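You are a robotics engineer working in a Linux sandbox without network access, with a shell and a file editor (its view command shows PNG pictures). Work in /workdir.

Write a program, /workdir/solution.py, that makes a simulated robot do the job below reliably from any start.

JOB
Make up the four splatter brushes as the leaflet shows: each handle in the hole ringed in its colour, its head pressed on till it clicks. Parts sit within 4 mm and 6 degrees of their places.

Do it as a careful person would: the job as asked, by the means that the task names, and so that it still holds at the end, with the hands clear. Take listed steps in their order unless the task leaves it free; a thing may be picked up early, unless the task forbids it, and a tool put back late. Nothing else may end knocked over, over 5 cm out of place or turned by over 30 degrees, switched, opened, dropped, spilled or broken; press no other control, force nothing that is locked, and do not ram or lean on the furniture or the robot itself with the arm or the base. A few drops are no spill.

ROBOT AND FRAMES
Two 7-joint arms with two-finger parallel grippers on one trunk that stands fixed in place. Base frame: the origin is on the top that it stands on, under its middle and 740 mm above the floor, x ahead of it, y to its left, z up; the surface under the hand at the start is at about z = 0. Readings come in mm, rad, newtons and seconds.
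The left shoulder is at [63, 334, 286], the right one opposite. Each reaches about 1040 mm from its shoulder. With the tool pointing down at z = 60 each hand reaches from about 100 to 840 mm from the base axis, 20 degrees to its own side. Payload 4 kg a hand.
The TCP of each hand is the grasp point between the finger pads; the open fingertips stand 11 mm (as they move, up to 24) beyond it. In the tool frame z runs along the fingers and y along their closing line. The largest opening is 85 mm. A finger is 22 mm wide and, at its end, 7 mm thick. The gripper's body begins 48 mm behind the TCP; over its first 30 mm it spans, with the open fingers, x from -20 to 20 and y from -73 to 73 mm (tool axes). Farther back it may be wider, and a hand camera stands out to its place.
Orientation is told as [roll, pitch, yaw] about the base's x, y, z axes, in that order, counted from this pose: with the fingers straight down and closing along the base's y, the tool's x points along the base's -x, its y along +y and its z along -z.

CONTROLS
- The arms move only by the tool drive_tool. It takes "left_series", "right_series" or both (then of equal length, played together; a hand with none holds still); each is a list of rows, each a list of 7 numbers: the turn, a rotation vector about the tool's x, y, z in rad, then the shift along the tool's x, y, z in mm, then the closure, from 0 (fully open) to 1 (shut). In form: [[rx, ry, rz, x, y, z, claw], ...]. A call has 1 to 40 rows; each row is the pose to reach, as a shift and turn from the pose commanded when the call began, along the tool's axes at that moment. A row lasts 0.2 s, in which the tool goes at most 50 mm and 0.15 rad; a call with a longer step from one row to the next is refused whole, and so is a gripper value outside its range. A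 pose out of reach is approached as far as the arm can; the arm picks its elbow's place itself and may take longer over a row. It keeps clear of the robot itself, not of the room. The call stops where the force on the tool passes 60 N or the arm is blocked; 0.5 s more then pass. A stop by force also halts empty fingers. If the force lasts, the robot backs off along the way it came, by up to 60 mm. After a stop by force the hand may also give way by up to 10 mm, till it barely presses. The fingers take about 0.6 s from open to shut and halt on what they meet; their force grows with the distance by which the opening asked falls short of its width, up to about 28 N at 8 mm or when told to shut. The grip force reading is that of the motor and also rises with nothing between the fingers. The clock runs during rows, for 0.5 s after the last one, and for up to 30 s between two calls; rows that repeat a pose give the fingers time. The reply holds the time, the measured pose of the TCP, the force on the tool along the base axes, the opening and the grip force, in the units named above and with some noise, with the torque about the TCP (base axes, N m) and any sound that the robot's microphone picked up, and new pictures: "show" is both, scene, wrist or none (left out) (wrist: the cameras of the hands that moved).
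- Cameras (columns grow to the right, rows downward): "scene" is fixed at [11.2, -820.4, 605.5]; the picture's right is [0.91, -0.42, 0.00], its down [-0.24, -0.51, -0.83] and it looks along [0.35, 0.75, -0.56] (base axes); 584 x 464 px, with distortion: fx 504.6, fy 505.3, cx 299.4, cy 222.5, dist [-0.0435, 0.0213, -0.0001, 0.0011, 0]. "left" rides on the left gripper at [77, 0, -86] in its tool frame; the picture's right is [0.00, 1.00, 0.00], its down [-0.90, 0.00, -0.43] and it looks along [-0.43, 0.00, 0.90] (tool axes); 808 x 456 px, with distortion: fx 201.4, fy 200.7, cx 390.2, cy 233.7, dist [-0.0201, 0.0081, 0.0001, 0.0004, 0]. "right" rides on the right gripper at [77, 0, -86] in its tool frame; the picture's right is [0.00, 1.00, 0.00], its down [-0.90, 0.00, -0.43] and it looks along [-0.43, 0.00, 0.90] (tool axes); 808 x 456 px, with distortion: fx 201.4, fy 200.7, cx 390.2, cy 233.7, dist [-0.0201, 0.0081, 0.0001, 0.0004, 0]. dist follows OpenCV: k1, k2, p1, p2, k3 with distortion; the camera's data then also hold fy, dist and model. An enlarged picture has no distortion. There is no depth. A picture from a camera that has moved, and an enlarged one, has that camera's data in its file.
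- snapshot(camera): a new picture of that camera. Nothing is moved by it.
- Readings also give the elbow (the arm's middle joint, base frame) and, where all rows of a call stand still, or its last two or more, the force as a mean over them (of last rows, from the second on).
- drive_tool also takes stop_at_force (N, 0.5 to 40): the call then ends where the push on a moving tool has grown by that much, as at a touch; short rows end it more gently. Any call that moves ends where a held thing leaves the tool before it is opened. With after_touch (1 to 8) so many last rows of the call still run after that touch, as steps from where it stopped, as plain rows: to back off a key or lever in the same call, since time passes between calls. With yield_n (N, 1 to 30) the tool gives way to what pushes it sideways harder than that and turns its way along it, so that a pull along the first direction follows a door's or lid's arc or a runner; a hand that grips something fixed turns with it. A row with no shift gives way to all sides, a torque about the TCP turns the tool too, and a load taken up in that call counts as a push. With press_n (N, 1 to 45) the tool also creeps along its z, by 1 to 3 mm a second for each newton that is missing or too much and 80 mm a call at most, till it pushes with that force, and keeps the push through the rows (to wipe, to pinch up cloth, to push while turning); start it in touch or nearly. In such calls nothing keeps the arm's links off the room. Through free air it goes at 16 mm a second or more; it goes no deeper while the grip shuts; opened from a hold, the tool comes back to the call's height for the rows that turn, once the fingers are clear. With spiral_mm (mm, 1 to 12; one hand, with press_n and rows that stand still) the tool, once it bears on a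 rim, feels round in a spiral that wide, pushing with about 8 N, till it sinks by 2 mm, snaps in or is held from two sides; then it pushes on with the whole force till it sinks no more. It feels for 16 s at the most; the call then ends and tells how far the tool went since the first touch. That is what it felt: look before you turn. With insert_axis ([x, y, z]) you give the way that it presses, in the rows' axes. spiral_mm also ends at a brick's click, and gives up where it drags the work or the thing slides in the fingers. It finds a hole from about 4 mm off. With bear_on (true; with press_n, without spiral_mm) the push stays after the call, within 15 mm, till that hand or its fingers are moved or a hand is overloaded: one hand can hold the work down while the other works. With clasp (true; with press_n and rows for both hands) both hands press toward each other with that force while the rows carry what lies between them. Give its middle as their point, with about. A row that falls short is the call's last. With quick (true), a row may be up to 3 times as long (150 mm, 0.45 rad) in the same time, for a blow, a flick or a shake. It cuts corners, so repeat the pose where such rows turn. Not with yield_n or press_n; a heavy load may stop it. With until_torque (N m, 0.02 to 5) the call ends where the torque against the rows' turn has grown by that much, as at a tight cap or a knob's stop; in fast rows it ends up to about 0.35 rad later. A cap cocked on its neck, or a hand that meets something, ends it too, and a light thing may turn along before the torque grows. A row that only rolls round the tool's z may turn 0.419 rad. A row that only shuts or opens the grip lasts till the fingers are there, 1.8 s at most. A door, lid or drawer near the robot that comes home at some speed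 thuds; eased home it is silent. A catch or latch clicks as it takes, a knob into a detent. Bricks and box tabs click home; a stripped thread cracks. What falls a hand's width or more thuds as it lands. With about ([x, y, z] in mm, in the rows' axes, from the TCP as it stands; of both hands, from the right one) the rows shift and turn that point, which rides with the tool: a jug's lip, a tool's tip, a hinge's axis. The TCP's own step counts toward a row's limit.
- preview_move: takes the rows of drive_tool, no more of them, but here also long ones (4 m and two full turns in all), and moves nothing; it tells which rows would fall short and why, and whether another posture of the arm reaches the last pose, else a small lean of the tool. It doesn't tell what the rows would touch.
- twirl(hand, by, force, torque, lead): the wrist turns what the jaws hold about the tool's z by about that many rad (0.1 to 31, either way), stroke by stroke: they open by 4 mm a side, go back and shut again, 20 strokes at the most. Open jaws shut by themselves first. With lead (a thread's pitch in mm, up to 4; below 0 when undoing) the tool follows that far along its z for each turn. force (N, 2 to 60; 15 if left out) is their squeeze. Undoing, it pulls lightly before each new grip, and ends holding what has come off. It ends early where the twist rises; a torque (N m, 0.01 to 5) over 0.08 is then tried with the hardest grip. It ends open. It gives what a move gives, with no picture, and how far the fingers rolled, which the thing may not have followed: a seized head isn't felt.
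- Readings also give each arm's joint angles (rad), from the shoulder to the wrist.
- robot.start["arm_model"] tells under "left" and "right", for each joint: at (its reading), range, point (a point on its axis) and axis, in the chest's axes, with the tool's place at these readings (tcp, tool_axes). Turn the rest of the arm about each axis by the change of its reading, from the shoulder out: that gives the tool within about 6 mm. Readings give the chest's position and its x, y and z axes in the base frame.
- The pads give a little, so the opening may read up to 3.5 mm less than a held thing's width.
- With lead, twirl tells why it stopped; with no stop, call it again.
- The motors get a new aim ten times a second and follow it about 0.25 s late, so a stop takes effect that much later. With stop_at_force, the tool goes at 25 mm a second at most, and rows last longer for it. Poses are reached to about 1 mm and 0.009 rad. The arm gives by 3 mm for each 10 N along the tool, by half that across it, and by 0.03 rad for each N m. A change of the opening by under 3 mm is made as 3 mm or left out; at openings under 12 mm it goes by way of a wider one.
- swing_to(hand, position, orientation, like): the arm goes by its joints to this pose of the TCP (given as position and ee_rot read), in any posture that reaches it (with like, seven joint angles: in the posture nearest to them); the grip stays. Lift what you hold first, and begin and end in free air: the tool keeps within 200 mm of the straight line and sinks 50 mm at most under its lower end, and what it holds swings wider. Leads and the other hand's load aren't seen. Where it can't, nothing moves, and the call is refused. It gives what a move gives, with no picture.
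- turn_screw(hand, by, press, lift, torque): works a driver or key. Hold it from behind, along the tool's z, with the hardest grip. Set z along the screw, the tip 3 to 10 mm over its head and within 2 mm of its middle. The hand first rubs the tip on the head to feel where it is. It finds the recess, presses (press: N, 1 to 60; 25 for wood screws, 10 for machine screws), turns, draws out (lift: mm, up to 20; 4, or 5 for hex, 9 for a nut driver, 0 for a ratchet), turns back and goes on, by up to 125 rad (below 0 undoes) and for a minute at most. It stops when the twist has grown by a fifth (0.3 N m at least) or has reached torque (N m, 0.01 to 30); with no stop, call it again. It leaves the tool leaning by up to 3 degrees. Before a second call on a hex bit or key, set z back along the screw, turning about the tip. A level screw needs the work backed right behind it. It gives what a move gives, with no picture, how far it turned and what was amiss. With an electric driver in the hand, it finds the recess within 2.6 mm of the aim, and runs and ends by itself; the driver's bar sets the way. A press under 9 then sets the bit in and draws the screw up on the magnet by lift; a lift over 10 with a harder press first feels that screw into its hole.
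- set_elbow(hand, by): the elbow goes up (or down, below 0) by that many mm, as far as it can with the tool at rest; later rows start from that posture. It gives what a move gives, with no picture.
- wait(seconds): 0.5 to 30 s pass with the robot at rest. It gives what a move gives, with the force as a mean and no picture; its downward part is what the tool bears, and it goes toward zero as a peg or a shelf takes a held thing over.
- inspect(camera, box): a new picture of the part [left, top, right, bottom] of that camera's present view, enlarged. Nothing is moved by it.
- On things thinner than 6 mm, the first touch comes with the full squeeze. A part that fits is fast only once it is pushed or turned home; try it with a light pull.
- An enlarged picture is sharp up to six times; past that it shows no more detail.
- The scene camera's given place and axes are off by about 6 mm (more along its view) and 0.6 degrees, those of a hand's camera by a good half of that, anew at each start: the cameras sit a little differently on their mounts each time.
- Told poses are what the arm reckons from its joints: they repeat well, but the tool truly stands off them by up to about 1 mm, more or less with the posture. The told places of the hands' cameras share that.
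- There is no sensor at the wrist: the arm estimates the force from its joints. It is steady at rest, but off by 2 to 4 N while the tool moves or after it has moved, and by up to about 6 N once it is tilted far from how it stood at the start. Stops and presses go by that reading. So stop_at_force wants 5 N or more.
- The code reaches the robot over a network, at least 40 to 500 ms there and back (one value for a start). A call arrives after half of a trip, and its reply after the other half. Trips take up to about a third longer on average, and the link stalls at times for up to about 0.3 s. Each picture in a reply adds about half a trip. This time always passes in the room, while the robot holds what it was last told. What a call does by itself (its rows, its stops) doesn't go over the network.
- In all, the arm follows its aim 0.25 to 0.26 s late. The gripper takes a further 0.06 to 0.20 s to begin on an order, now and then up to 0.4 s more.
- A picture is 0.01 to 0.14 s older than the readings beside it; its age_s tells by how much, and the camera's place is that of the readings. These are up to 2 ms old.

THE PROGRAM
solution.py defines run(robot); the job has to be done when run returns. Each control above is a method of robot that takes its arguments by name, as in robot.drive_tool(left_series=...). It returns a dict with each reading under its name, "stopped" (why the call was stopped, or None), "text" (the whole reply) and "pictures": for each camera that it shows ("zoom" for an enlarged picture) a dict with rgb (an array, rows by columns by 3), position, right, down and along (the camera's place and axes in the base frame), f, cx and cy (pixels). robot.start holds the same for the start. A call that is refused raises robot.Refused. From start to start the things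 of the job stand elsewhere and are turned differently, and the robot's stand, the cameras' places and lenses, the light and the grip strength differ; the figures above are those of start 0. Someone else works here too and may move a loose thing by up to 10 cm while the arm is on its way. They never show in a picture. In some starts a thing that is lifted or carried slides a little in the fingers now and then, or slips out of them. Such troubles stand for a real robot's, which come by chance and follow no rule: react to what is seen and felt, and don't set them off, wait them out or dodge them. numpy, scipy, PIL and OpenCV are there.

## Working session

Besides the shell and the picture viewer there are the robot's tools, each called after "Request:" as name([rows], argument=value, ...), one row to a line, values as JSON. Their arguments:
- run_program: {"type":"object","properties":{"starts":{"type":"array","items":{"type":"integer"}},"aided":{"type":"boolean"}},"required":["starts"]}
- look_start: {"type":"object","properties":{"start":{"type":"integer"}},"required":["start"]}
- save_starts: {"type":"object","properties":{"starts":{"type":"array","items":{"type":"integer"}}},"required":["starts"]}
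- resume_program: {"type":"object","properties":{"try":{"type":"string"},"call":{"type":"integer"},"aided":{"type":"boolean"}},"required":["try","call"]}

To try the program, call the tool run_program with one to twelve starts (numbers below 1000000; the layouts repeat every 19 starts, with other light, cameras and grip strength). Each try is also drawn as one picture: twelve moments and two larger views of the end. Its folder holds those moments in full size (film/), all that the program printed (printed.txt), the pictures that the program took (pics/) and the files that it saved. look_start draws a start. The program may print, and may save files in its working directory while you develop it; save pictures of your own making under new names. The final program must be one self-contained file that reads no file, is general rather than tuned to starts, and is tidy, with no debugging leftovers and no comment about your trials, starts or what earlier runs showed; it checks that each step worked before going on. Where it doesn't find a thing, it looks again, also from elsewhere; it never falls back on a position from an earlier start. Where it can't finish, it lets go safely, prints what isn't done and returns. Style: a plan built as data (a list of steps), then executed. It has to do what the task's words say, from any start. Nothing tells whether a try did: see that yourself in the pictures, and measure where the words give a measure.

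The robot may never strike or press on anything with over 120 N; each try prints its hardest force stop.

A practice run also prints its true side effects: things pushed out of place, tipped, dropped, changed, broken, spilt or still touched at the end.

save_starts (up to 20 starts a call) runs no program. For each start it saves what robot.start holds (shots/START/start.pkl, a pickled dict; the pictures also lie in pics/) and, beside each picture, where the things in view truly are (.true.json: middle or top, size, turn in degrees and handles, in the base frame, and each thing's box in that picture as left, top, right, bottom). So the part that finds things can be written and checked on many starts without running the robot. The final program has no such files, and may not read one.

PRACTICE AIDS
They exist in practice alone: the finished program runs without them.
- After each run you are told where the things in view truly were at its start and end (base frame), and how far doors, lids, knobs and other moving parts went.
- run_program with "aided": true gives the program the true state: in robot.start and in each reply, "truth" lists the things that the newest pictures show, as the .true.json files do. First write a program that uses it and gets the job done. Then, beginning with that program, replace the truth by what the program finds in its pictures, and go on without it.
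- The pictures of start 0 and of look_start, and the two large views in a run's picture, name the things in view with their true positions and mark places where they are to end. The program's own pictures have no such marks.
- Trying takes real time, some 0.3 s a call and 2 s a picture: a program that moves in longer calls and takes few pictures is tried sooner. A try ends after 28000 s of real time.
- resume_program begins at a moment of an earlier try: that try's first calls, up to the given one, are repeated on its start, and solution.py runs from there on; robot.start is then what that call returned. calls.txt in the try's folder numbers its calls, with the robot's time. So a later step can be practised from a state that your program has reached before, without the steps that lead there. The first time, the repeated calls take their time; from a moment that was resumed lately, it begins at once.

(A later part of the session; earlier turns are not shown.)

```bash
cd /workdir && cat src/h_look.py src/g_holds.py
```

```text
# ---------------------------------------------------------------- looking for the things

# Sets of places to look from; y counts towards the looking arm's own side.
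LOOKOUTS = (((350, 230, 400), (350, -230, 400)),
            ((400, 380, 380), (330, 60, 420), (400, -180, 380)),
            ((300, 140, 440), (470, 330, 350), (310, -200, 360)))
LEAST_MATCH = {"leaflet": 0.55, "stand": 0.18, "rack": 0.35, "board": 0.3}
LEAST_FIT, FAINT_FIT = 0.2, 0.15
HAIR_TINTS = {"flat": (-0.78, 0.63, -0.48), "stencil": (-0.12, 0.21, -0.18),
              "fan": (-0.14, 0.25, -0.24), "round": (-1.05, 0.26, -0.01)}


def label(name):
    return f"{name} handle" if name in RINGS else f"{name} head" if name in HEADS else name


def overview(cell, arm, attempt):
    """Wide pictures of the whole table, from other places after each failure."""
    cell.use(arm)
    spots, views = np.array(LOOKOUTS[(cell.troubles + attempt) % len(LOOKOUTS)]) * [1, arm.side, 1], []
    for spot in sorted(spots, key=lambda spot: spot[1] * np.sign(-arm.pose.p[1])):
        cell.go(arm, [Way((down_at(spot, 0, -arm.side * lean),), 20 * lean) for lean in (0, 0.3, 0.5)])
        view = arm.zoom([arm.lens["cx"] - 235, 0, arm.lens["cx"] + 235, 265])
        views.append(view.behind(SHAPES[arm.load].blocks(arm.pose @ arm.held) if arm.load else []))
    return views


def table_chart(views, hidden=()):
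    chart = Chart(views, np.arange(70, 700, 3.0), np.arange(-620, 560, 3.0))
    chart.hide([*hidden, *(rod((60, y, 0), (60, y, 250), 48) for y in (-330, 330))])
    return chart


def follow_stand(cell, arm, sighting, views):
    """Keep the stand's known place unless wide views show it elsewhere; then measure it from close by."""
    last, ends = cell.places["stand"], [[-90, 0, 0], [90, 0, 0]]
    fits = [fit_level(FIXTURES["stand"], pose, views, 3.0, (5, 3), spacing=2.5) for pose in (last, sighting)]
    pose, fit = best_of([(fits[0][0], fits[0][1] + 0.05), fits[1]])
    note("follow", "stand", (fits[0][1], fits[1][1], np.abs(pose.out(ends) - last.out(ends)).max()), pose)  #dbg
    if fit > FAINT_FIT and np.abs(pose.out(ends) - last.out(ends)).max() > 4:
        cell.place_stand(pose)
        views = cell.views(arm, pose.out(RING_TOP * UP), 250, height=150)
        cell.place_stand(fit_level(FIXTURES["stand"], pose, views, 3.0, (6, 3))[0])


def find_fixtures(cell, arm, views):
    chart = table_chart(views)
    arm.mat, cell.bare = chart.mat, chart.bare_mat()
    for name, low, high in (("leaflet", -0.6, 0.6), ("stand", 0, 2 * np.pi), ("rack", 0, np.pi), ("board", 0, np.pi)):
        pose, match = chart.find(STAMPS[name], low, high)
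        if name != "leaflet":
            pose, _ = fit_level(SHAPES[name], pose, views, 5.0, (10, 4), spacing=2.5)
        note("fixture", name, match, pose)  #dbg
        if name == "stand" and name in cell.places:
            follow_stand(cell, arm, pose, views)
        elif match > LEAST_MATCH[name]:
            cell.places[name] = pose
        if name in cell.places:
            chart.hide(SHAPES[name].blocks(cell.places[name]))
        elif name in ("leaflet", "stand"):
            raise Trouble(f"the {name} is not in view")


def handle_guess(chart, colour, heights):
    """The pose of a lying handle that best matches a chart, and how well."""
    def best_at(height):
        pose, match = chart.find(handle_stamp(colour, height), 0, 2 * np.pi)
        return lying(pose.p + height * UP, SHOULDER / 2, yaw_of(pose)), match

    return best_of(map(best_at, heights))


def survey(cell, arm, attempt=0):
    """Note where the fixtures and the loose handles are; returns a chart that shows the loose heads."""
    views = overview(cell, arm, attempt)
    find_fixtures(cell, arm, views)
    known = [block for name in ("leaflet", *cell.in_stand()) for block in SHAPES[name].blocks(cell.places[name])]
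    chart = table_chart(views, known + BLACK_FOOT.blocks(cell.places["stand"]))
    for colour in RINGS:
        if colour not in (arm.load, *cell.in_stand()):
            cell.places.pop(colour, None)
            guess, match = handle_guess(chart, colour, (25, 9, 59))
            note("sighted", colour, match, guess)  #dbg
            if match > 0.4:
                cell.places[colour] = guess
    return chart


def calibrate(cell, hand):
    """Find the stand, and from its rings how the hand's camera sits on its mount."""
    arm = cell.arms[hand]
    cell.places.pop("stand", None)
    find_fixtures(cell, arm, overview(cell, arm, 0))
    middle = cell.places["stand"].out(RING_TOP * UP)
    views = cell.views(arm, middle, 250, height=75) + cell.views(arm, middle, 250, rolls=(-1.0, 1.2), height=200)
    arm.mount, stand = true_mount(views, CAMERA, cell.places["stand"])
    cell.place_stand(stand)
    note("calibrated", "stand", 0, stand)  #dbg
    return True


def chart_about(arm, views, point, half, pitch, hidden=()):
    steps = np.arange(-half, half, pitch)
    chart = Chart(views, point[0] + steps, point[1] + steps, arm.mat)
    chart.hide(list(hidden))
    return chart


def examine_handle(cell, arm, colour, spot):
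    """Look closely for a handle that lies or leans, and note its pose if it is there."""
    views = cell.views(arm, spot, 140)
    chart = chart_about(arm, views, spot, 85, 2.0, BLACK_FOOT.blocks(cell.places["stand"]))
    guess, _ = handle_guess(chart, colour, (7, 16, 25, 40, 59))
    yaw = np.arctan2(*guess.axis[1::-1])
    guesses = [lying(guess.along(SHOULDER / 2 + way * along), SHOULDER / 2 + along, yaw + np.arccos(way), dip)
               for way in (1, -1) for dip in (0, -0.3, 0.3, -0.6, 0.6) for along in ((0, -28, 28) if dip else (0,))]
    pose, _ = best_fit(HANDLE, guesses, views)
    pose, fit = best_fit(HANDLE, [pose @ level(0, 0, slide, 0) for slide in (0, -8, 8, -16, 16)], views)
    body, spigot = (colours(tint_along(pose, views, *stretch) - arm.mat) for stretch in ((10, 85), (98, 104)))
    note("examine", colour, (fit, body[colour], spigot["metal"]), pose)  #dbg
    if fit > LEAST_FIT and body[colour] > 0.5 and spigot["metal"] > 0.3:
        cell.places[colour] = pose


def head_fit(arm, name, ferrule, spot, views):
    """The pose about a ferrule in which a head best explains the views, and how well its outline and hair agree."""
    guesses = [lying(ferrule, 16, yaw, 0.15) for yaw in np.arange(12) * np.pi / 6]
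    guesses += [level(*point[:2], 0, yaw) for point in (ferrule, spot) for yaw in (0, np.pi / 2)]
    pose, fit = best_fit(HEADS[name], guesses, views)
    off = (tint_along(pose, views, 36, 45) - arm.mat - HAIR_TINTS[name]) / [0.5, 0.12, 0.14]
    note("kind", name, (fit, *off), pose)  #dbg
    return pose, fit - 0.02 * (off ** 2).sum()


def shiniest(chart, spot):
    """The place near a spot that looks most like a ferrule, and how much."""
    off = np.linalg.norm((chart.grid - spot)[..., :2], axis=-1)
    near = (off < 33) * np.exp(-0.5 * (off / 35) ** 2)
    shine, height = max(((near * chart.spottiness("metal", height), height) for height in (9, 17, 33, 61)),
                        key=lambda found: found[0].max())
    return chart.grid.reshape(-1, 3)[shine.argmax()] + height * UP, shine.max()


def examine_spot(cell, arm, spot):
    """Look closely at a spot, and note which heads are there and how they lie."""
    views = cell.views(arm, spot, 100)
    chart, kinds = chart_about(arm, views, spot, 51, 1.5), [name for name in HEADS if name not in cell.in_stand()]
    solids = cell.things(without=("rack", "board", *HEADS, *RINGS))
    for least_shine in (-np.inf, 0.16, 0.16, 0.16)[:len(kinds)]:
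        ferrule, shine = shiniest(chart, spot)
        note("shine", "flat", shine, level(*ferrule, 0))  #dbg
        if shine < least_shine:
            return
        fits = {name: head_fit(arm, name, ferrule, spot, views) for name in kinds}
        name = max(kinds, key=lambda name: fits[name][1])
        pose, fit = fits[name]
        note("spot", name, [fit[1] for fit in fits.values()], pose)  #dbg
        if fit < LEAST_FIT or clearance(solids, pose.along(16)[None]) < 3:
            return
        cell.places[name] = pose
        kinds.remove(name)
        chart.hide(HEADS[name].blocks(pose))
        views = [view.behind(HEADS[name].blocks(pose)) for view in views]


def examine(cell, arm, name):
    """Look closely where a part was last seen; it is forgotten unless it is still about there."""
    part, last = SHAPES[name], cell.places[name]
    spot = last.along(part.length - 30 if is_upright(last) else 50 if name in RINGS else 16)
    arm = cell.handy(arm, spot)
    if is_upright(last):
        views = cell.views(arm, spot, 85)
        screens = [block for other in ("stand", *cell.in_stand()) if other != name and other not in RINGS
                   for block in SHAPES[other].blocks(cell.places[other])]
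        pose, fit = shaken_fit(part, last, [view.behind(screens) for view in views])
        note("upright", name, fit, pose)  #dbg
        if fit > LEAST_FIT and pose.axis[2] > 0.99:
            cell.places[name] = pose
            return
    del cell.places[name]
    if name in RINGS:
        examine_handle(cell, arm, name, spot)
    else:
        examine_spot(cell, arm, spot)


def search_heads(cell, arm, chart, name, afresh):
    """Examine each clear spot of metal that no known head explains, and fainter spots till the head is found."""
    def on_table(spots):
        return [spot for spot in spots if cv2.pointPolygonTest(table, spot[:2].tolist(), False) >= 0]

    table = cv2.convexHull(cell.bare[0][:, :2].astype(np.float32))
    seen = [cell.places[head].along(16) for head in HEADS if head in cell.places and not afresh]
    clear = on_table(chart.spots("metal", 0.4))[:6]
    faint = [spot for spot in on_table(chart.spots("thing", 0.25)) if clearance(cell.things()[1:], spot[None]) > 12]
    doubtful = on_table(chart.spots("metal", 0.25))[:7] + faint[:3] + chart.spots("metal", 0.1)[:9]
    for rank, spot in enumerate(clear + doubtful):
        wanted = name not in cell.places or rank < len(clear) and set(HEADS) - set(cell.in_stand())
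        if wanted and all(np.linalg.norm(spot - point) > 25 for point in seen):
            seen.append(spot)
            with contextlib.suppress(OutOfReach):
                examine_spot(cell, cell.handy(arm, spot), spot)


def locate(cell, arm, name, seat):
    """Make sure where a part is now; one that is not on the table may have dropped into its seat."""
    for attempt in range(4):
        if attempt or name not in cell.places or not cell.surveyed:
            chart = survey(cell, cell.other(arm) if attempt == 2 else arm, attempt)
            if name in HEADS:
                search_heads(cell, arm, chart, name, afresh=attempt > 0)
            cell.surveyed = True
        if attempt == 1:
            cell.places.setdefault(name, seat)
        if name in cell.places:
            examine(cell, arm, name)
        if name in cell.places:
            return cell.places[name]
    raise DeadEnd(f"the {label(name)} is nowhere to be seen")


# ---------------------------------------------------------------- ways to hold a part

@dataclass(frozen=True)
class Grip:
    """A family of holds, each entry from the best choice to the worst.

    slants: degrees between the fingers and the part's axis, and whether the camera is on the
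    side of its upper (1) or lower (-1) end; depths: how far the pads reach past the axis;
    fronts: how far they stay from the lower end; openings: of the fingers on their way there;
    widths: the least and the most that they may read once they are shut.
    """
    slants: tuple
    depths: tuple
    fronts: tuple
    openings: tuple
    widths: tuple

    def holds(self, part, pose):
        """For each way to turn the hand to a part: (cost, opening, tool pose) of its holds, cheapest first."""
        if is_upright(pose):
            above, rolls, roll_cost = pose.R[:, 0], range(0, 360, 180 if part.bladed else 45), 0.0
        else:
            above, rolls, roll_cost = unit(UP - pose.axis[2] * pose.axis), (0, 10, -10, 20, -20, 32, -32), 0.25
        for (i, (slant, camera)), (j, roll) in itertools.product(enumerate(self.slants), enumerate(rolls)):
            out = turn(np.radians(roll) * pose.axis) @ above
            sin, cos = np.sin(np.radians(slant)), np.cos(np.radians(slant))
            R = axes_from(-cos * pose.axis - sin * out, camera * (sin * pose.axis - cos * out))
            holds = []
            for choice in itertools.product(*map(enumerate, (self.depths, self.fronts, self.openings))):
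                ranks, (depth, front, opening) = zip(*choice)
                tips = pose.along(front + PAD_HALF * sin) + (PAD_HALF * abs(cos) - depth) * out
                corner = front + PAD_HALF * sin * (1 + np.sign(round(cos, 3)))
                bite = depth - max(-corner, corner - part.barrel, 0) * abs(cos) / max(sin, 1e-9)
                cost = 0.3 * i + roll_cost * j + np.dot(ranks, (0.8, 0.4, 1.2))
                if bite > 2.2 or slant == 0:
                    holds.append((cost, opening, Pose(tips - PAD_TIP * R[:, 2], R)))
            yield sorted(holds, key=lambda hold: hold[0])


# A slanting hold lets the hand take a lying part and turn it upright.
HANDLE_GRIP = Grip(slants=((45, -1), (52, -1), (38, -1), (60, -1)),
                   depths=(11, 8, 5.5, 4), fronts=(54, 47, 61, 40, 70), openings=(28, 21), widths=(11, 16))
RAISING_GRIP = Grip(slants=((60, 1), (55, 1), (65, 1), (45, -1), (40, -1)),
                    depths=(6.5, 5.5, 4.5, 3.5), fronts=(2.5, 4.5), openings=(28, 23), widths=(14.5, 19.8))
# Any hold will do to move a part out of a tight corner.
FREEING_GRIP = Grip(slants=tuple(itertools.product((90, 70, 110, 125), (1, -1))),
                    depths=(5, 3.5, 2.5), fronts=(0, 6, -6, 14, -12, 30), openings=(28, 23), widths=(3, 22))
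# Just above a ferrule's taper the pads cannot slide down under a push, and they set a blade square.
BLADE_GRIP = Grip(slants=((0, 1),), depths=(PAD_HALF,), fronts=(32,), openings=(28,), widths=(2.2, 7.5))
FITTING_GRIPS = {
    "flat": BLADE_GRIP,
    "stencil": replace(BLADE_GRIP, fronts=(7,), openings=(32,), widths=(15.5, 20)),
    "fan": BLADE_GRIP,
    "round": replace(BLADE_GRIP, widths=(7.8, 13)),
    **dict.fromkeys(RINGS, HANDLE_GRIP),
}


def free_holds(grip, part, pose, blocks):
    """For each way to turn the hand, the best hold that it can come down to without touching anything else."""
    blocks = [block for block in blocks if block.distance(pose.p) < 350]
    near = [TABLE] + [block for block in blocks if block.distance(pose.along(part.length / 2)) < 90]
    width = 2 * part.radii(12.0)[1]
    bodies = {opening: (hand_balls(opening), finger_points(width, opening)) for opening in grip.openings}
    backs = np.array([0, 5, 12, 25, 45])[:, None, None] * UP
    for holds in grip.holds(part, pose):
        best = (np.inf,)
        for cost, opening, tool in itertools.takewhile(lambda hold: hold[0] < best[0], holds):
            balls, points = bodies[opening]
            gap = clearance(near, tool.out(points - backs)).min()
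            if gap > 0.8 and clearance(blocks, tool.out(balls[:, :3] - backs), balls[:, 3]).min() > 3:
                best = min(best, (cost + 2 * max(2 - gap, 0), opening, tool), key=lambda hold: hold[0])
        if best[0] < np.inf:
            yield best
```

```bash
cd /workdir && cat src/i_work.py src/j_plan.py
```

```text
# ---------------------------------------------------------------- handling the parts

STAND_OFF, LIFT, RELEASE = 45.0, 60.0, 14.0
LIGHT_PRESS, FULL_PRESS = 17.0, 32.0
FAIR_COST, LAST_RESORT = 4.5, 6.5


def ways_to_put(held, opening, targets):
    """Ways that bring a part, held so, straight down to each of some (cost, pose)."""
    tools = [(cost, target @ held.inverse()) for cost, target in targets]
    return [Way((tool.shifted((LIFT + 30) * UP), tool.shifted(45 * UP), tool,
                 tool.shifted(25 * UP - STAND_OFF * tool.axis)), cost, opening) for cost, tool in tools]


def way_to_take(tool, cost, opening):
    near = tool.shifted(-STAND_OFF * tool.axis)
    return Way((near.shifted(40 * UP), near, tool, tool.shifted(LIFT * UP)), cost, opening)


def seat(cell, name):
    """Where a part belongs: a handle in its hole, a head on its handle's shoulder."""
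    return cell.places["stand"] @ level(RINGS[BRUSHES.get(name, name)], 0, HOLE_FLOOR + SHOULDER * (name in HEADS), 0)


def headings(place, count):
    return [place @ level(0, 0, 0, yaw) for yaw in np.arange(count) * 2 * np.pi / count]


def fitted_poses(cell, name):
    """(cost, pose) for each way that a part may be turned on its seat."""
    return [(0, pose) for pose in headings(seat(cell, name), 2 if SHAPES[name].bladed else 8 if name in HEADS else 16)]


def next_grip(name, pose):
    return RAISING_GRIP if name in HEADS and not is_upright(pose) else FITTING_GRIPS[name]


def best_take(cell, arm, name, pose, grips, limit=np.inf, onward=True):
    """The cost and the particulars of the cheapest way to take a part.

    Its fitting grip counts only if the part can be brought onward to its seat in it.
    Earlier grips and this arm are preferred; the choice grows freer with each failed try.
    """
    def later(way):
        if grip is not FITTING_GRIPS[name] or not onward:
            return 0.0
        puts = ways_to_put(way.there.inverse() @ pose, grip.widths[1] + RELEASE, fitted_poses(cell, name))
        return 0.0 if any(choose(taker, [put], blocks, 2.0)[1] for put in puts) else np.inf

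    things, best = cell.things([name]), (limit, None)
    for rank, grip in enumerate(grips):
        if LAST_RESORT * rank > best[0]:
            break
        holds = list(free_holds(grip, SHAPES[name], pose, things))
        for taker, extra in ((arm, LAST_RESORT * rank), (cell.other(arm), LAST_RESORT * rank + 2.5)):
            blocks = things + cell.other(taker).parked
            ways = [way_to_take(tool, cost + extra + arm.rng.uniform(0, 3 * cell.misses[name]), opening)
                    for cost, opening, tool in holds]
            cost, way, posture = choose(taker, ways, blocks, 2.0, best[0], later)
            if way is not None:
                best = (cost, (taker, grip, way, posture))
    return best


def squared(held, flat):
    """A pose in the hand as the pads leave it: the axis midway between them, a blade flat against them."""
    return Pose(held.p * [1, 0, 1], axes_from(held.axis * [1, 0, 1], held.R[:, 0] * [1, not flat, 1]))


def take(cell, name, arm, grip, way, posture):
    """Come down on a part, aim once more by a close picture and shut the fingers on it."""
    part, last = SHAPES[name], cell.places[name]
    cell.misses[name] += 1
    cell.travel(cell.use(arm), posture)
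    arm.opening = way.opening
    arm.glide(way.poses[1])
    middle = last.along(part.length / 2)
    pose, fit = fit_outline(part, last, [arm.look(middle, 1.5 * part.length)],
                            freedoms(np.diag([1.0, 1.0, 0.3]), [0.02 * UP]), middle, (3.5,))
    note("pregrasp", name, (fit, arm.side, way.cost, np.degrees(angle_between(-way.there.axis, last.axis)), *last.into(pose.p)), pose)  #dbg
    if fit < FAINT_FIT:
        raise Trouble(f"the {label(name)} is no longer where it was")
    arm.glide(pose @ last.inverse() @ way.there)
    arm.grip(0)
    note("shut", name, (arm.width, *arm.read("ft_force")), pose)  #dbg
    del cell.places[name]
    if not grip.widths[0] < arm.width < grip.widths[1]:
        arm.grip(way.opening)
        raise Trouble(f"the fingers did not shut on the {label(name)}")
    arm.load, arm.hold, arm.held = name, grip, squared(arm.pose.inverse() @ pose, grip is BLADE_GRIP)
    arm.deliveries, arm.clicked, cell.misses[name] = 0, False, 0
    return arm


def check_hold(arm):
    if arm.width < 1.8:
        name, arm.load = arm.load, None
        raise Trouble(f"the {label(name)} slipped out of the fingers")


def gauge(arm):
    """Measure anew how the load sits in the fingers; returns the view, or None if the load is not made out in it."""
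    def fit_after(swivel=0.0, slide=0.0):
        spin = turn([0, swivel, 0])
        slip = Pose(pivot - spin @ pivot + slide * before.axis, spin)
        return fit_outline(part, tool @ slip @ before, [view], basis, tool.out(pivot), (4, 2))

    check_hold(arm)
    part, tool, before = SHAPES[arm.load], arm.pose, arm.held
    view = arm.look(tool.out(before.along(0.2 * part.length)), 1.7 * part.length)
    pivot = before.along(before.into([0, 0, PAD_TIP - 10])[2])
    (x, y, z), along = tool.R.T, tool.R @ before.axis
    basis = freedoms([2.0 * along, 0.3 * y, 0.8 * cross(along, y)], [0.01 * x, 0.05 * y, 0.01 * z])
    pose, fit = fit_after()
    pose, fit = best_of([(pose, fit + 0.03), *map(fit_after, (0.15, -0.15, 0.35, -0.35)),
                         *(fit_after(slide=slide) for slide in (-10, -5, 5))])
    if fit < LEAST_FIT:
        pose, fit = best_of(fit_after(swivel, slide) for swivel in np.arange(-1.5, 1.6, 0.15) for slide in (0, -12))
    held = tool.inverse() @ pose
    note("gauge", arm.load, (fit, *(held.p - arm.held.p), np.degrees(turn_between(arm.held.R, held.R))[1]), pose)  #dbg
    if fit < LEAST_FIT:
        return None
    arm.held = held
    if angle_between(held.axis, before.axis) > 0.25:
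        raise Trouble(f"the {label(arm.load)} has turned in the fingers")
    return view


def carry(cell, arm, targets, **options):
    """Carry the load to above the best of some (cost, pose), and return that pose."""
    check_hold(arm)
    way = cell.go(arm, ways_to_put(arm.held, arm.width + RELEASE, targets), margin=2.0, **options)
    check_hold(arm)
    return way.there @ arm.held


def least_turned(target, arm, bladed=False):
    """The pose that lays the load's axis, and maybe its blade, along a target's with the least turn."""
    x = (arm.pose @ arm.held).R[:, 0]
    return Pose(target.p, axes_from(target.axis, target.R[:, 0] * np.sign(x @ target.R[:, 0]) if bladed else x))


def draw_back(arm):
    """Take the empty hand away along its fingers, and open it wide."""
    arm.glide(arm.pose.shifted(-STAND_OFF * arm.pose.axis))
    arm.glide(arm.pose.shifted(25 * UP))
    arm.grip(FULL_OPENING)


def let_go(cell, arm):
    """Stop pushing, open the fingers, note where the load was left and draw back."""
    check_hold(arm)
    arm.slide(arm.pose)
    cell.places[arm.load], arm.load = arm.pose @ arm.held, None
    arm.grip(arm.width + RELEASE)
    draw_back(arm)


def free_spots(cell, arm, room):
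    """(cost, place) of the handiest places on the bare mat that have this much room round them."""
    spots, bare = cell.bare
    gap = np.minimum(bare, clearance(cell.things()[1:], spots[:, None] + 10 * UP))
    own, other = (np.linalg.norm((spots - either.chain.points[1])[:, :2], axis=1) for either in (arm, cell.other(arm)))
    cost = (np.linalg.norm(spots - arm.pose.p, axis=1) / 200 + np.abs(own - 450) / 150
            + np.maximum(room + 30 - gap, 0) / 15 + np.maximum(300 - other, 0) / 20)
    chosen = []
    for k in np.argsort(cost):
        if gap[k] > room and spots[k, 0] > 240 and all(np.linalg.norm(spots[k] - spot) > 70 for _, spot in chosen):
            chosen.append((cost[k], spots[k]))
    return chosen[:5]


def places_to_stand(cell, arm):
    return [(cost, pose) for cost, spot in free_spots(cell, arm, 55) for pose in headings(level(*spot, 0), 8)]


def places_to_lay(cell, arm):
    """Poses for the load to lie on the mat with the hand above it, its upper end more or less towards the shoulder."""
    part, targets = SHAPES[arm.load], []
    rolled = Pose(np.zeros(3), axes_from(UP, arm.held.R.T @ [0.01, 0, -1])).inverse()
    for cost, spot in free_spots(cell, arm, part.length / 2 + 25):
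        inward = np.arctan2(*(arm.chain.points[1] - spot)[1::-1])
        for swerve in (0.3, -0.3, 0.9, -0.9, 1.5, -1.5, 2.3, -2.3):
            axis = heading(inward + swerve)
            foot = spot + part.radii(2.0)[0] * UP - part.length / 2 * axis
            targets.append((cost + 0.3 * abs(swerve), Pose(foot, axes_from(axis, UP)) @ rolled))
    return targets


def put_aside(cell, arm):
    """Stand the head in the hand on the mat if its hold allows that, else lay the load there."""
    def later(way):
        pose = way.there @ arm.held
        cost, choice = best_take(cell, arm, arm.load, pose, [next_grip(arm.load, pose)], LAST_RESORT)
        return max(cost - FAIR_COST, 0) if choice else LAST_RESORT

    standing = places_to_stand(cell, arm) if arm.load in HEADS and arm.hold is not FREEING_GRIP else []
    target = carry(cell, arm, standing + [(cost + 20, pose) for cost, pose in places_to_lay(cell, arm)], later=later)
    arm.glide((target @ arm.held.inverse()).shifted(50 * UP))
    gauge(arm)
    tool = least_turned(target, arm) @ arm.held.inverse()
    if not arm.slide(tool.shifted(16 * UP), step=5.0, stop_at_force=12):
        arm.slide(tool.shifted(-8 * UP), step=1.5, stop_at_force=6)
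    note("down", arm.load, (arm.pose.p[2] - tool.p[2], *arm.read("ft_force")), arm.pose @ arm.held)  #dbg
    let_go(cell, arm)


def hover(arm, height, aim):
    """Hold the load a little above the pose that aim finds in a picture, till a new picture asks for no change."""
    for _ in range(4):
        view = gauge(arm)
        if view is None:
            raise Trouble(f"the {label(arm.load)} is not where it was in the fingers")
        tool = aim(view) @ arm.held.inverse()
        goal, here = tool.shifted(height * UP), arm.pose
        if np.linalg.norm(goal.p - here.p) < 3 and np.linalg.norm(turn_between(here.R, goal.R)) < 0.04:
            break
        arm.glide(goal)
    return tool


def sits(pose, place, above=2.2):
    """Whether a part stands at a place, and no more than so far above it."""
    off = place.into(pose.p)
    return np.linalg.norm(off[:2]) < 7 and -3.5 < off[2] < above and angle_between(pose.axis, UP) < 0.08


def insert_handle(cell, arm, colour):
    """Bring the handle in the hand down into its hole."""
    def aim(view):
        stand, fit = fit_level(FIXTURES["stand"], cell.places["stand"], [view], 1.5, (5, 2))
        note("ring", "stand", (fit, *cell.places["stand"].into(stand.p)), stand)  #dbg
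        if fit < LEAST_FIT:
            raise Trouble("the stand is no longer where it was")
        hole = stand @ level(RINGS[colour], 0, HOLE_FLOOR, 0)
        if np.linalg.norm(hole.p - seat(cell, colour).p) > 4:
            cell.place_stand(stand)
        return least_turned(hole, arm)

    target = carry(cell, arm, fitted_poses(cell, colour))
    arm.glide((target @ arm.held.inverse()).shifted(58 * UP))
    for _ in range(3):
        tool = hover(arm, 58, aim)
        arm.glide(tool.shifted(40 * UP))
        arm.slide(tool.shifted(-3 * UP), step=3.0, stop_at_force=14)
        note("insert", colour, (arm.pose.p[2] - tool.p[2], *arm.read("ft_force")), arm.pose @ arm.held)  #dbg
        if arm.pose.p[2] < tool.p[2] + 12:
            return let_go(cell, arm)
        arm.slide(tool.shifted(58 * UP))
    raise Trouble(f"the {colour} handle does not go into its hole")


def mount_head(cell, arm, name, colour):
    """Bring the head in the hand down over the handle's spigot, and press it home."""
    def aim(view):
        last = cell.places[colour]
        basis = freedoms(np.diag([1.5, 1.5, 0.2]), 0.008 * np.eye(3)[:2])
        pose, fit = fit_outline(HANDLE, last, [view], basis, last.along(15), (5, 2))
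        note("spigot", colour, (fit, *(pose.along(107) - last.along(107))), pose)  #dbg
        if fit < FAINT_FIT:
            cell.fitted.discard(colour)
            raise Trouble(f"the {colour} handle is no longer where it was")
        cell.places[colour] = pose
        return Pose(pose.along(SHOULDER), target.R)

    target = carry(cell, arm, fitted_poses(cell, name))
    arm.glide((target @ arm.held.inverse()).shifted(32 * UP))
    tool = hover(arm, 32, aim)
    arm.glide(tool.shifted(17 * UP))
    arm.slide(tool.shifted(-1 * UP), step=1.5, stop_at_force=7)
    note("mount", name, (arm.pose.p[2] - tool.p[2], *arm.read("ft_force")), arm.pose @ arm.held)  #dbg
    maybe_on_rim = arm.pose.p[2] > tool.p[2] + 9.3
    press(arm, LIGHT_PRESS if maybe_on_rim else FULL_PRESS)
    if not (arm.clicked or gauge(arm) and sits(arm.pose @ arm.held, target)):
        raise Trouble(f"the {name} head did not click onto its handle")
    cell.fitted.add(name)
    let_go(cell, arm)


def press(arm, force):
    """Push the head in the hand down a little at a time, till it clicks, takes this force or has gone too far."""
    rest, deepest = arm.read("ft_force")[2], arm.pose.p[2] - 12
    for _ in range(16):
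        if arm.clicked or arm.read("ft_force")[2] - rest > force or arm.pose.p[2] < deepest:
            break
        arm.slide(arm.aim.shifted(-2.4 * UP), step=0.8)
        check_hold(arm)
    note("press", arm.load, (arm.clicked, _, arm.width, *arm.read("ft_force")), arm.pose @ arm.held)  #dbg


def reseat_head(cell, arm, name, place):
    """Turn a head that is on its spigot to the right heading and press it home, without lifting it."""
    home = name in cell.fitted and sits(cell.places[name], place)
    _, choice = best_take(cell, arm, name, cell.places[name], [FITTING_GRIPS[name]], onward=False)
    if choice is None:
        raise Trouble(f"the {name} head cannot be gripped on its handle")
    arm = take(cell, name, *choice)
    arm.clicked |= home
    target = least_turned(Pose((arm.pose @ arm.held).p, place.R), arm, HEADS[name].bladed)
    arm.slide(target @ arm.held.inverse(), stop_at_force=12)
    press(arm, FULL_PRESS)
    cell.fitted.add(name)
    let_go(cell, arm)


def pick_up(cell, arm, name):
    """Lift a part in the most useful hold that its place allows, or else a neighbour that hems it in."""
    def distance(other):
        return np.linalg.norm(cell.places[other].along(30) - cell.places[name].along(30))

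    loose = set(cell.places) - set(FIXTURES) - set(cell.in_stand())
    for part in sorted(filter(lambda other: distance(other) < 110, loose | {name}), key=distance):
        pose = cell.places[part]
        _, choice = best_take(cell, arm, part, pose, [next_grip(part, pose), FREEING_GRIP])
        if choice is not None:
            arm = take(cell, part, *choice)
            cell.fitted.discard(part)
            arm.glide(arm.pose.shifted(LIFT * UP))
            return check_hold(arm)
    raise DeadEnd(f"the {label(name)} cannot be gripped where it is")


def ready_to_deliver(arm, name):
    """Whether the hand has this part in the hold for fitting it, and has not yet failed twice with that hold."""
    arm.deliveries += 1
    return arm.load == name and arm.hold is FITTING_GRIPS[name] and arm.deliveries <= 2


# ---------------------------------------------------------------- the job
# Each move brings its step nearer to its goal, and returns True only once the goal is seen to hold.

def raise_hands(cell):
    """Take both hands up and in, clear of whatever is on the table."""
    for arm in cell.arms.values():
        x, y, z = arm.pose.p
        arm.slide(Pose(np.array([min(x, 430), y, max(z, 380)]), arm.pose.R), step=40)
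    return all(arm.pose.p[2] > 330 for arm in cell.arms.values())


def set_handle(cell, colour):
    """Fetch a handle, put it in its hole, or see that it stands there."""
    if ready_to_deliver(cell.working, colour):
        insert_handle(cell, cell.working, colour)
    elif cell.working.load:
        put_aside(cell, cell.working)
    elif sits(locate(cell, cell.arms["left"], colour, seat(cell, colour)), seat(cell, colour)):
        cell.fitted.add(colour)
    else:
        pick_up(cell, cell.arms["left"], colour)
    return colour in cell.fitted


def fit_head(cell, name):
    """Fetch a head, stand it on the mat for a better hold, press it on, or see that it is home and square."""
    colour = BRUSHES[name]
    if colour not in cell.fitted:
        set_handle(cell, colour)
    elif ready_to_deliver(cell.working, name):
        mount_head(cell, cell.working, name, colour)
    elif cell.working.load:
        put_aside(cell, cell.working)
    else:
        pose = locate(cell, cell.arms["right"], name, seat(cell, name))
        place = seat(cell, name)
        twist = np.arcsin(abs(pose.R[:, 0] @ place.R[:, 1])) * HEADS[name].bladed
        if name in cell.fitted and sits(pose, place) and twist < 0.17:
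            return True
        if sits(pose, place, above=9):
            reseat_head(cell, cell.arms["right"], name, place)
        else:
            pick_up(cell, cell.arms["right"], name)
    return False


@dataclass(frozen=True)
class Step:
    """A goal in words, and the move that works towards it."""
    goal: str
    move: object
    details: tuple = ()


PLAN = [
    Step("raise the hands", raise_hands),
    Step("calibrate the right camera", calibrate, ("right",)),
    Step("calibrate the left camera", calibrate, ("left",)),
    Step("stand the red handle in its hole", set_handle, ("red",)),
    Step("stand the blue handle in its hole", set_handle, ("blue",)),
    Step("stand the black handle in its hole", set_handle, ("black",)),
    Step("stand the yellow handle in its hole", set_handle, ("yellow",)),
    Step("press the flat head onto the red handle", fit_head, ("flat",)),
    Step("press the stencil head onto the blue handle", fit_head, ("stencil",)),
    Step("press the fan head onto the black handle", fit_head, ("fan",)),
    Step("press the round head onto the yellow handle", fit_head, ("round",)),
    Step("check the flat brush once more", fit_head, ("flat",)),
    Step("check the stencil brush once more", fit_head, ("stencil",)),
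    Step("check the fan brush once more", fit_head, ("fan",)),
]
MOVES_PER_STEP, DEAD_ENDS_PER_STEP = 40, 5


def get_clear(arm):
    """Take a hand, with or without its load, away from whatever it is near, as far as the arm can."""
    if arm.load and arm.width < 1.8:
        arm.load = None
    with contextlib.suppress(OutOfReach):
        if arm.load:
            arm.glide(arm.pose.shifted(np.clip(260 - arm.pose.p[2], 0, LIFT + 30) * UP))
        elif arm.pose.p[2] < 230:
            draw_back(arm)
    if not arm.load:
        arm.grip(FULL_OPENING)


def carry_out(cell, step):
    """Repeat a step's move till its goal holds; after any trouble, get clear and look over the table first."""
    dead_ends = 0
    for _ in range(MOVES_PER_STEP):
        try:
            if cell.upset:
                get_clear(cell.working)
                if cell.working.load:
                    survey(cell, cell.working)
                cell.upset = cell.surveyed = False
            if step.move(cell, *step.details):
                return True
        except cell.mishaps as trouble:
            print(f"Trouble while trying to {step.goal}: {trouble}")
            cell.troubles, cell.upset = cell.troubles + 1, True
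            dead_ends += isinstance(trouble, DeadEnd)
            if dead_ends == DEAD_ENDS_PER_STEP:
                break
            if cell.troubles > 12: return False  #dbg
    return False


def finish(cell):
    """Put down whatever is still held, and take the hands away."""
    arm = cell.working
    with contextlib.suppress(*cell.mishaps):
        if cell.upset:
            get_clear(arm)
        if arm.load:
            put_aside(cell, arm)
    with contextlib.suppress(*cell.mishaps):
        if arm.load:
            arm.slide(arm.pose.shifted(-arm.pose.p[2] * UP), step=5.0, stop_at_force=10)
            let_go(cell, arm)
    with contextlib.suppress(*cell.mishaps):
        cell.park(arm)


def run(robot):
    robot = spy(robot)  #dbg
    cell = Cell(robot)
    undone = list(itertools.dropwhile(lambda step: carry_out(cell, step), PLAN))
    finish(cell)
    for step in undone:
        print(f"Not done: {step.goal}")
    if not undone:
        print("All four brushes are made up.")
```

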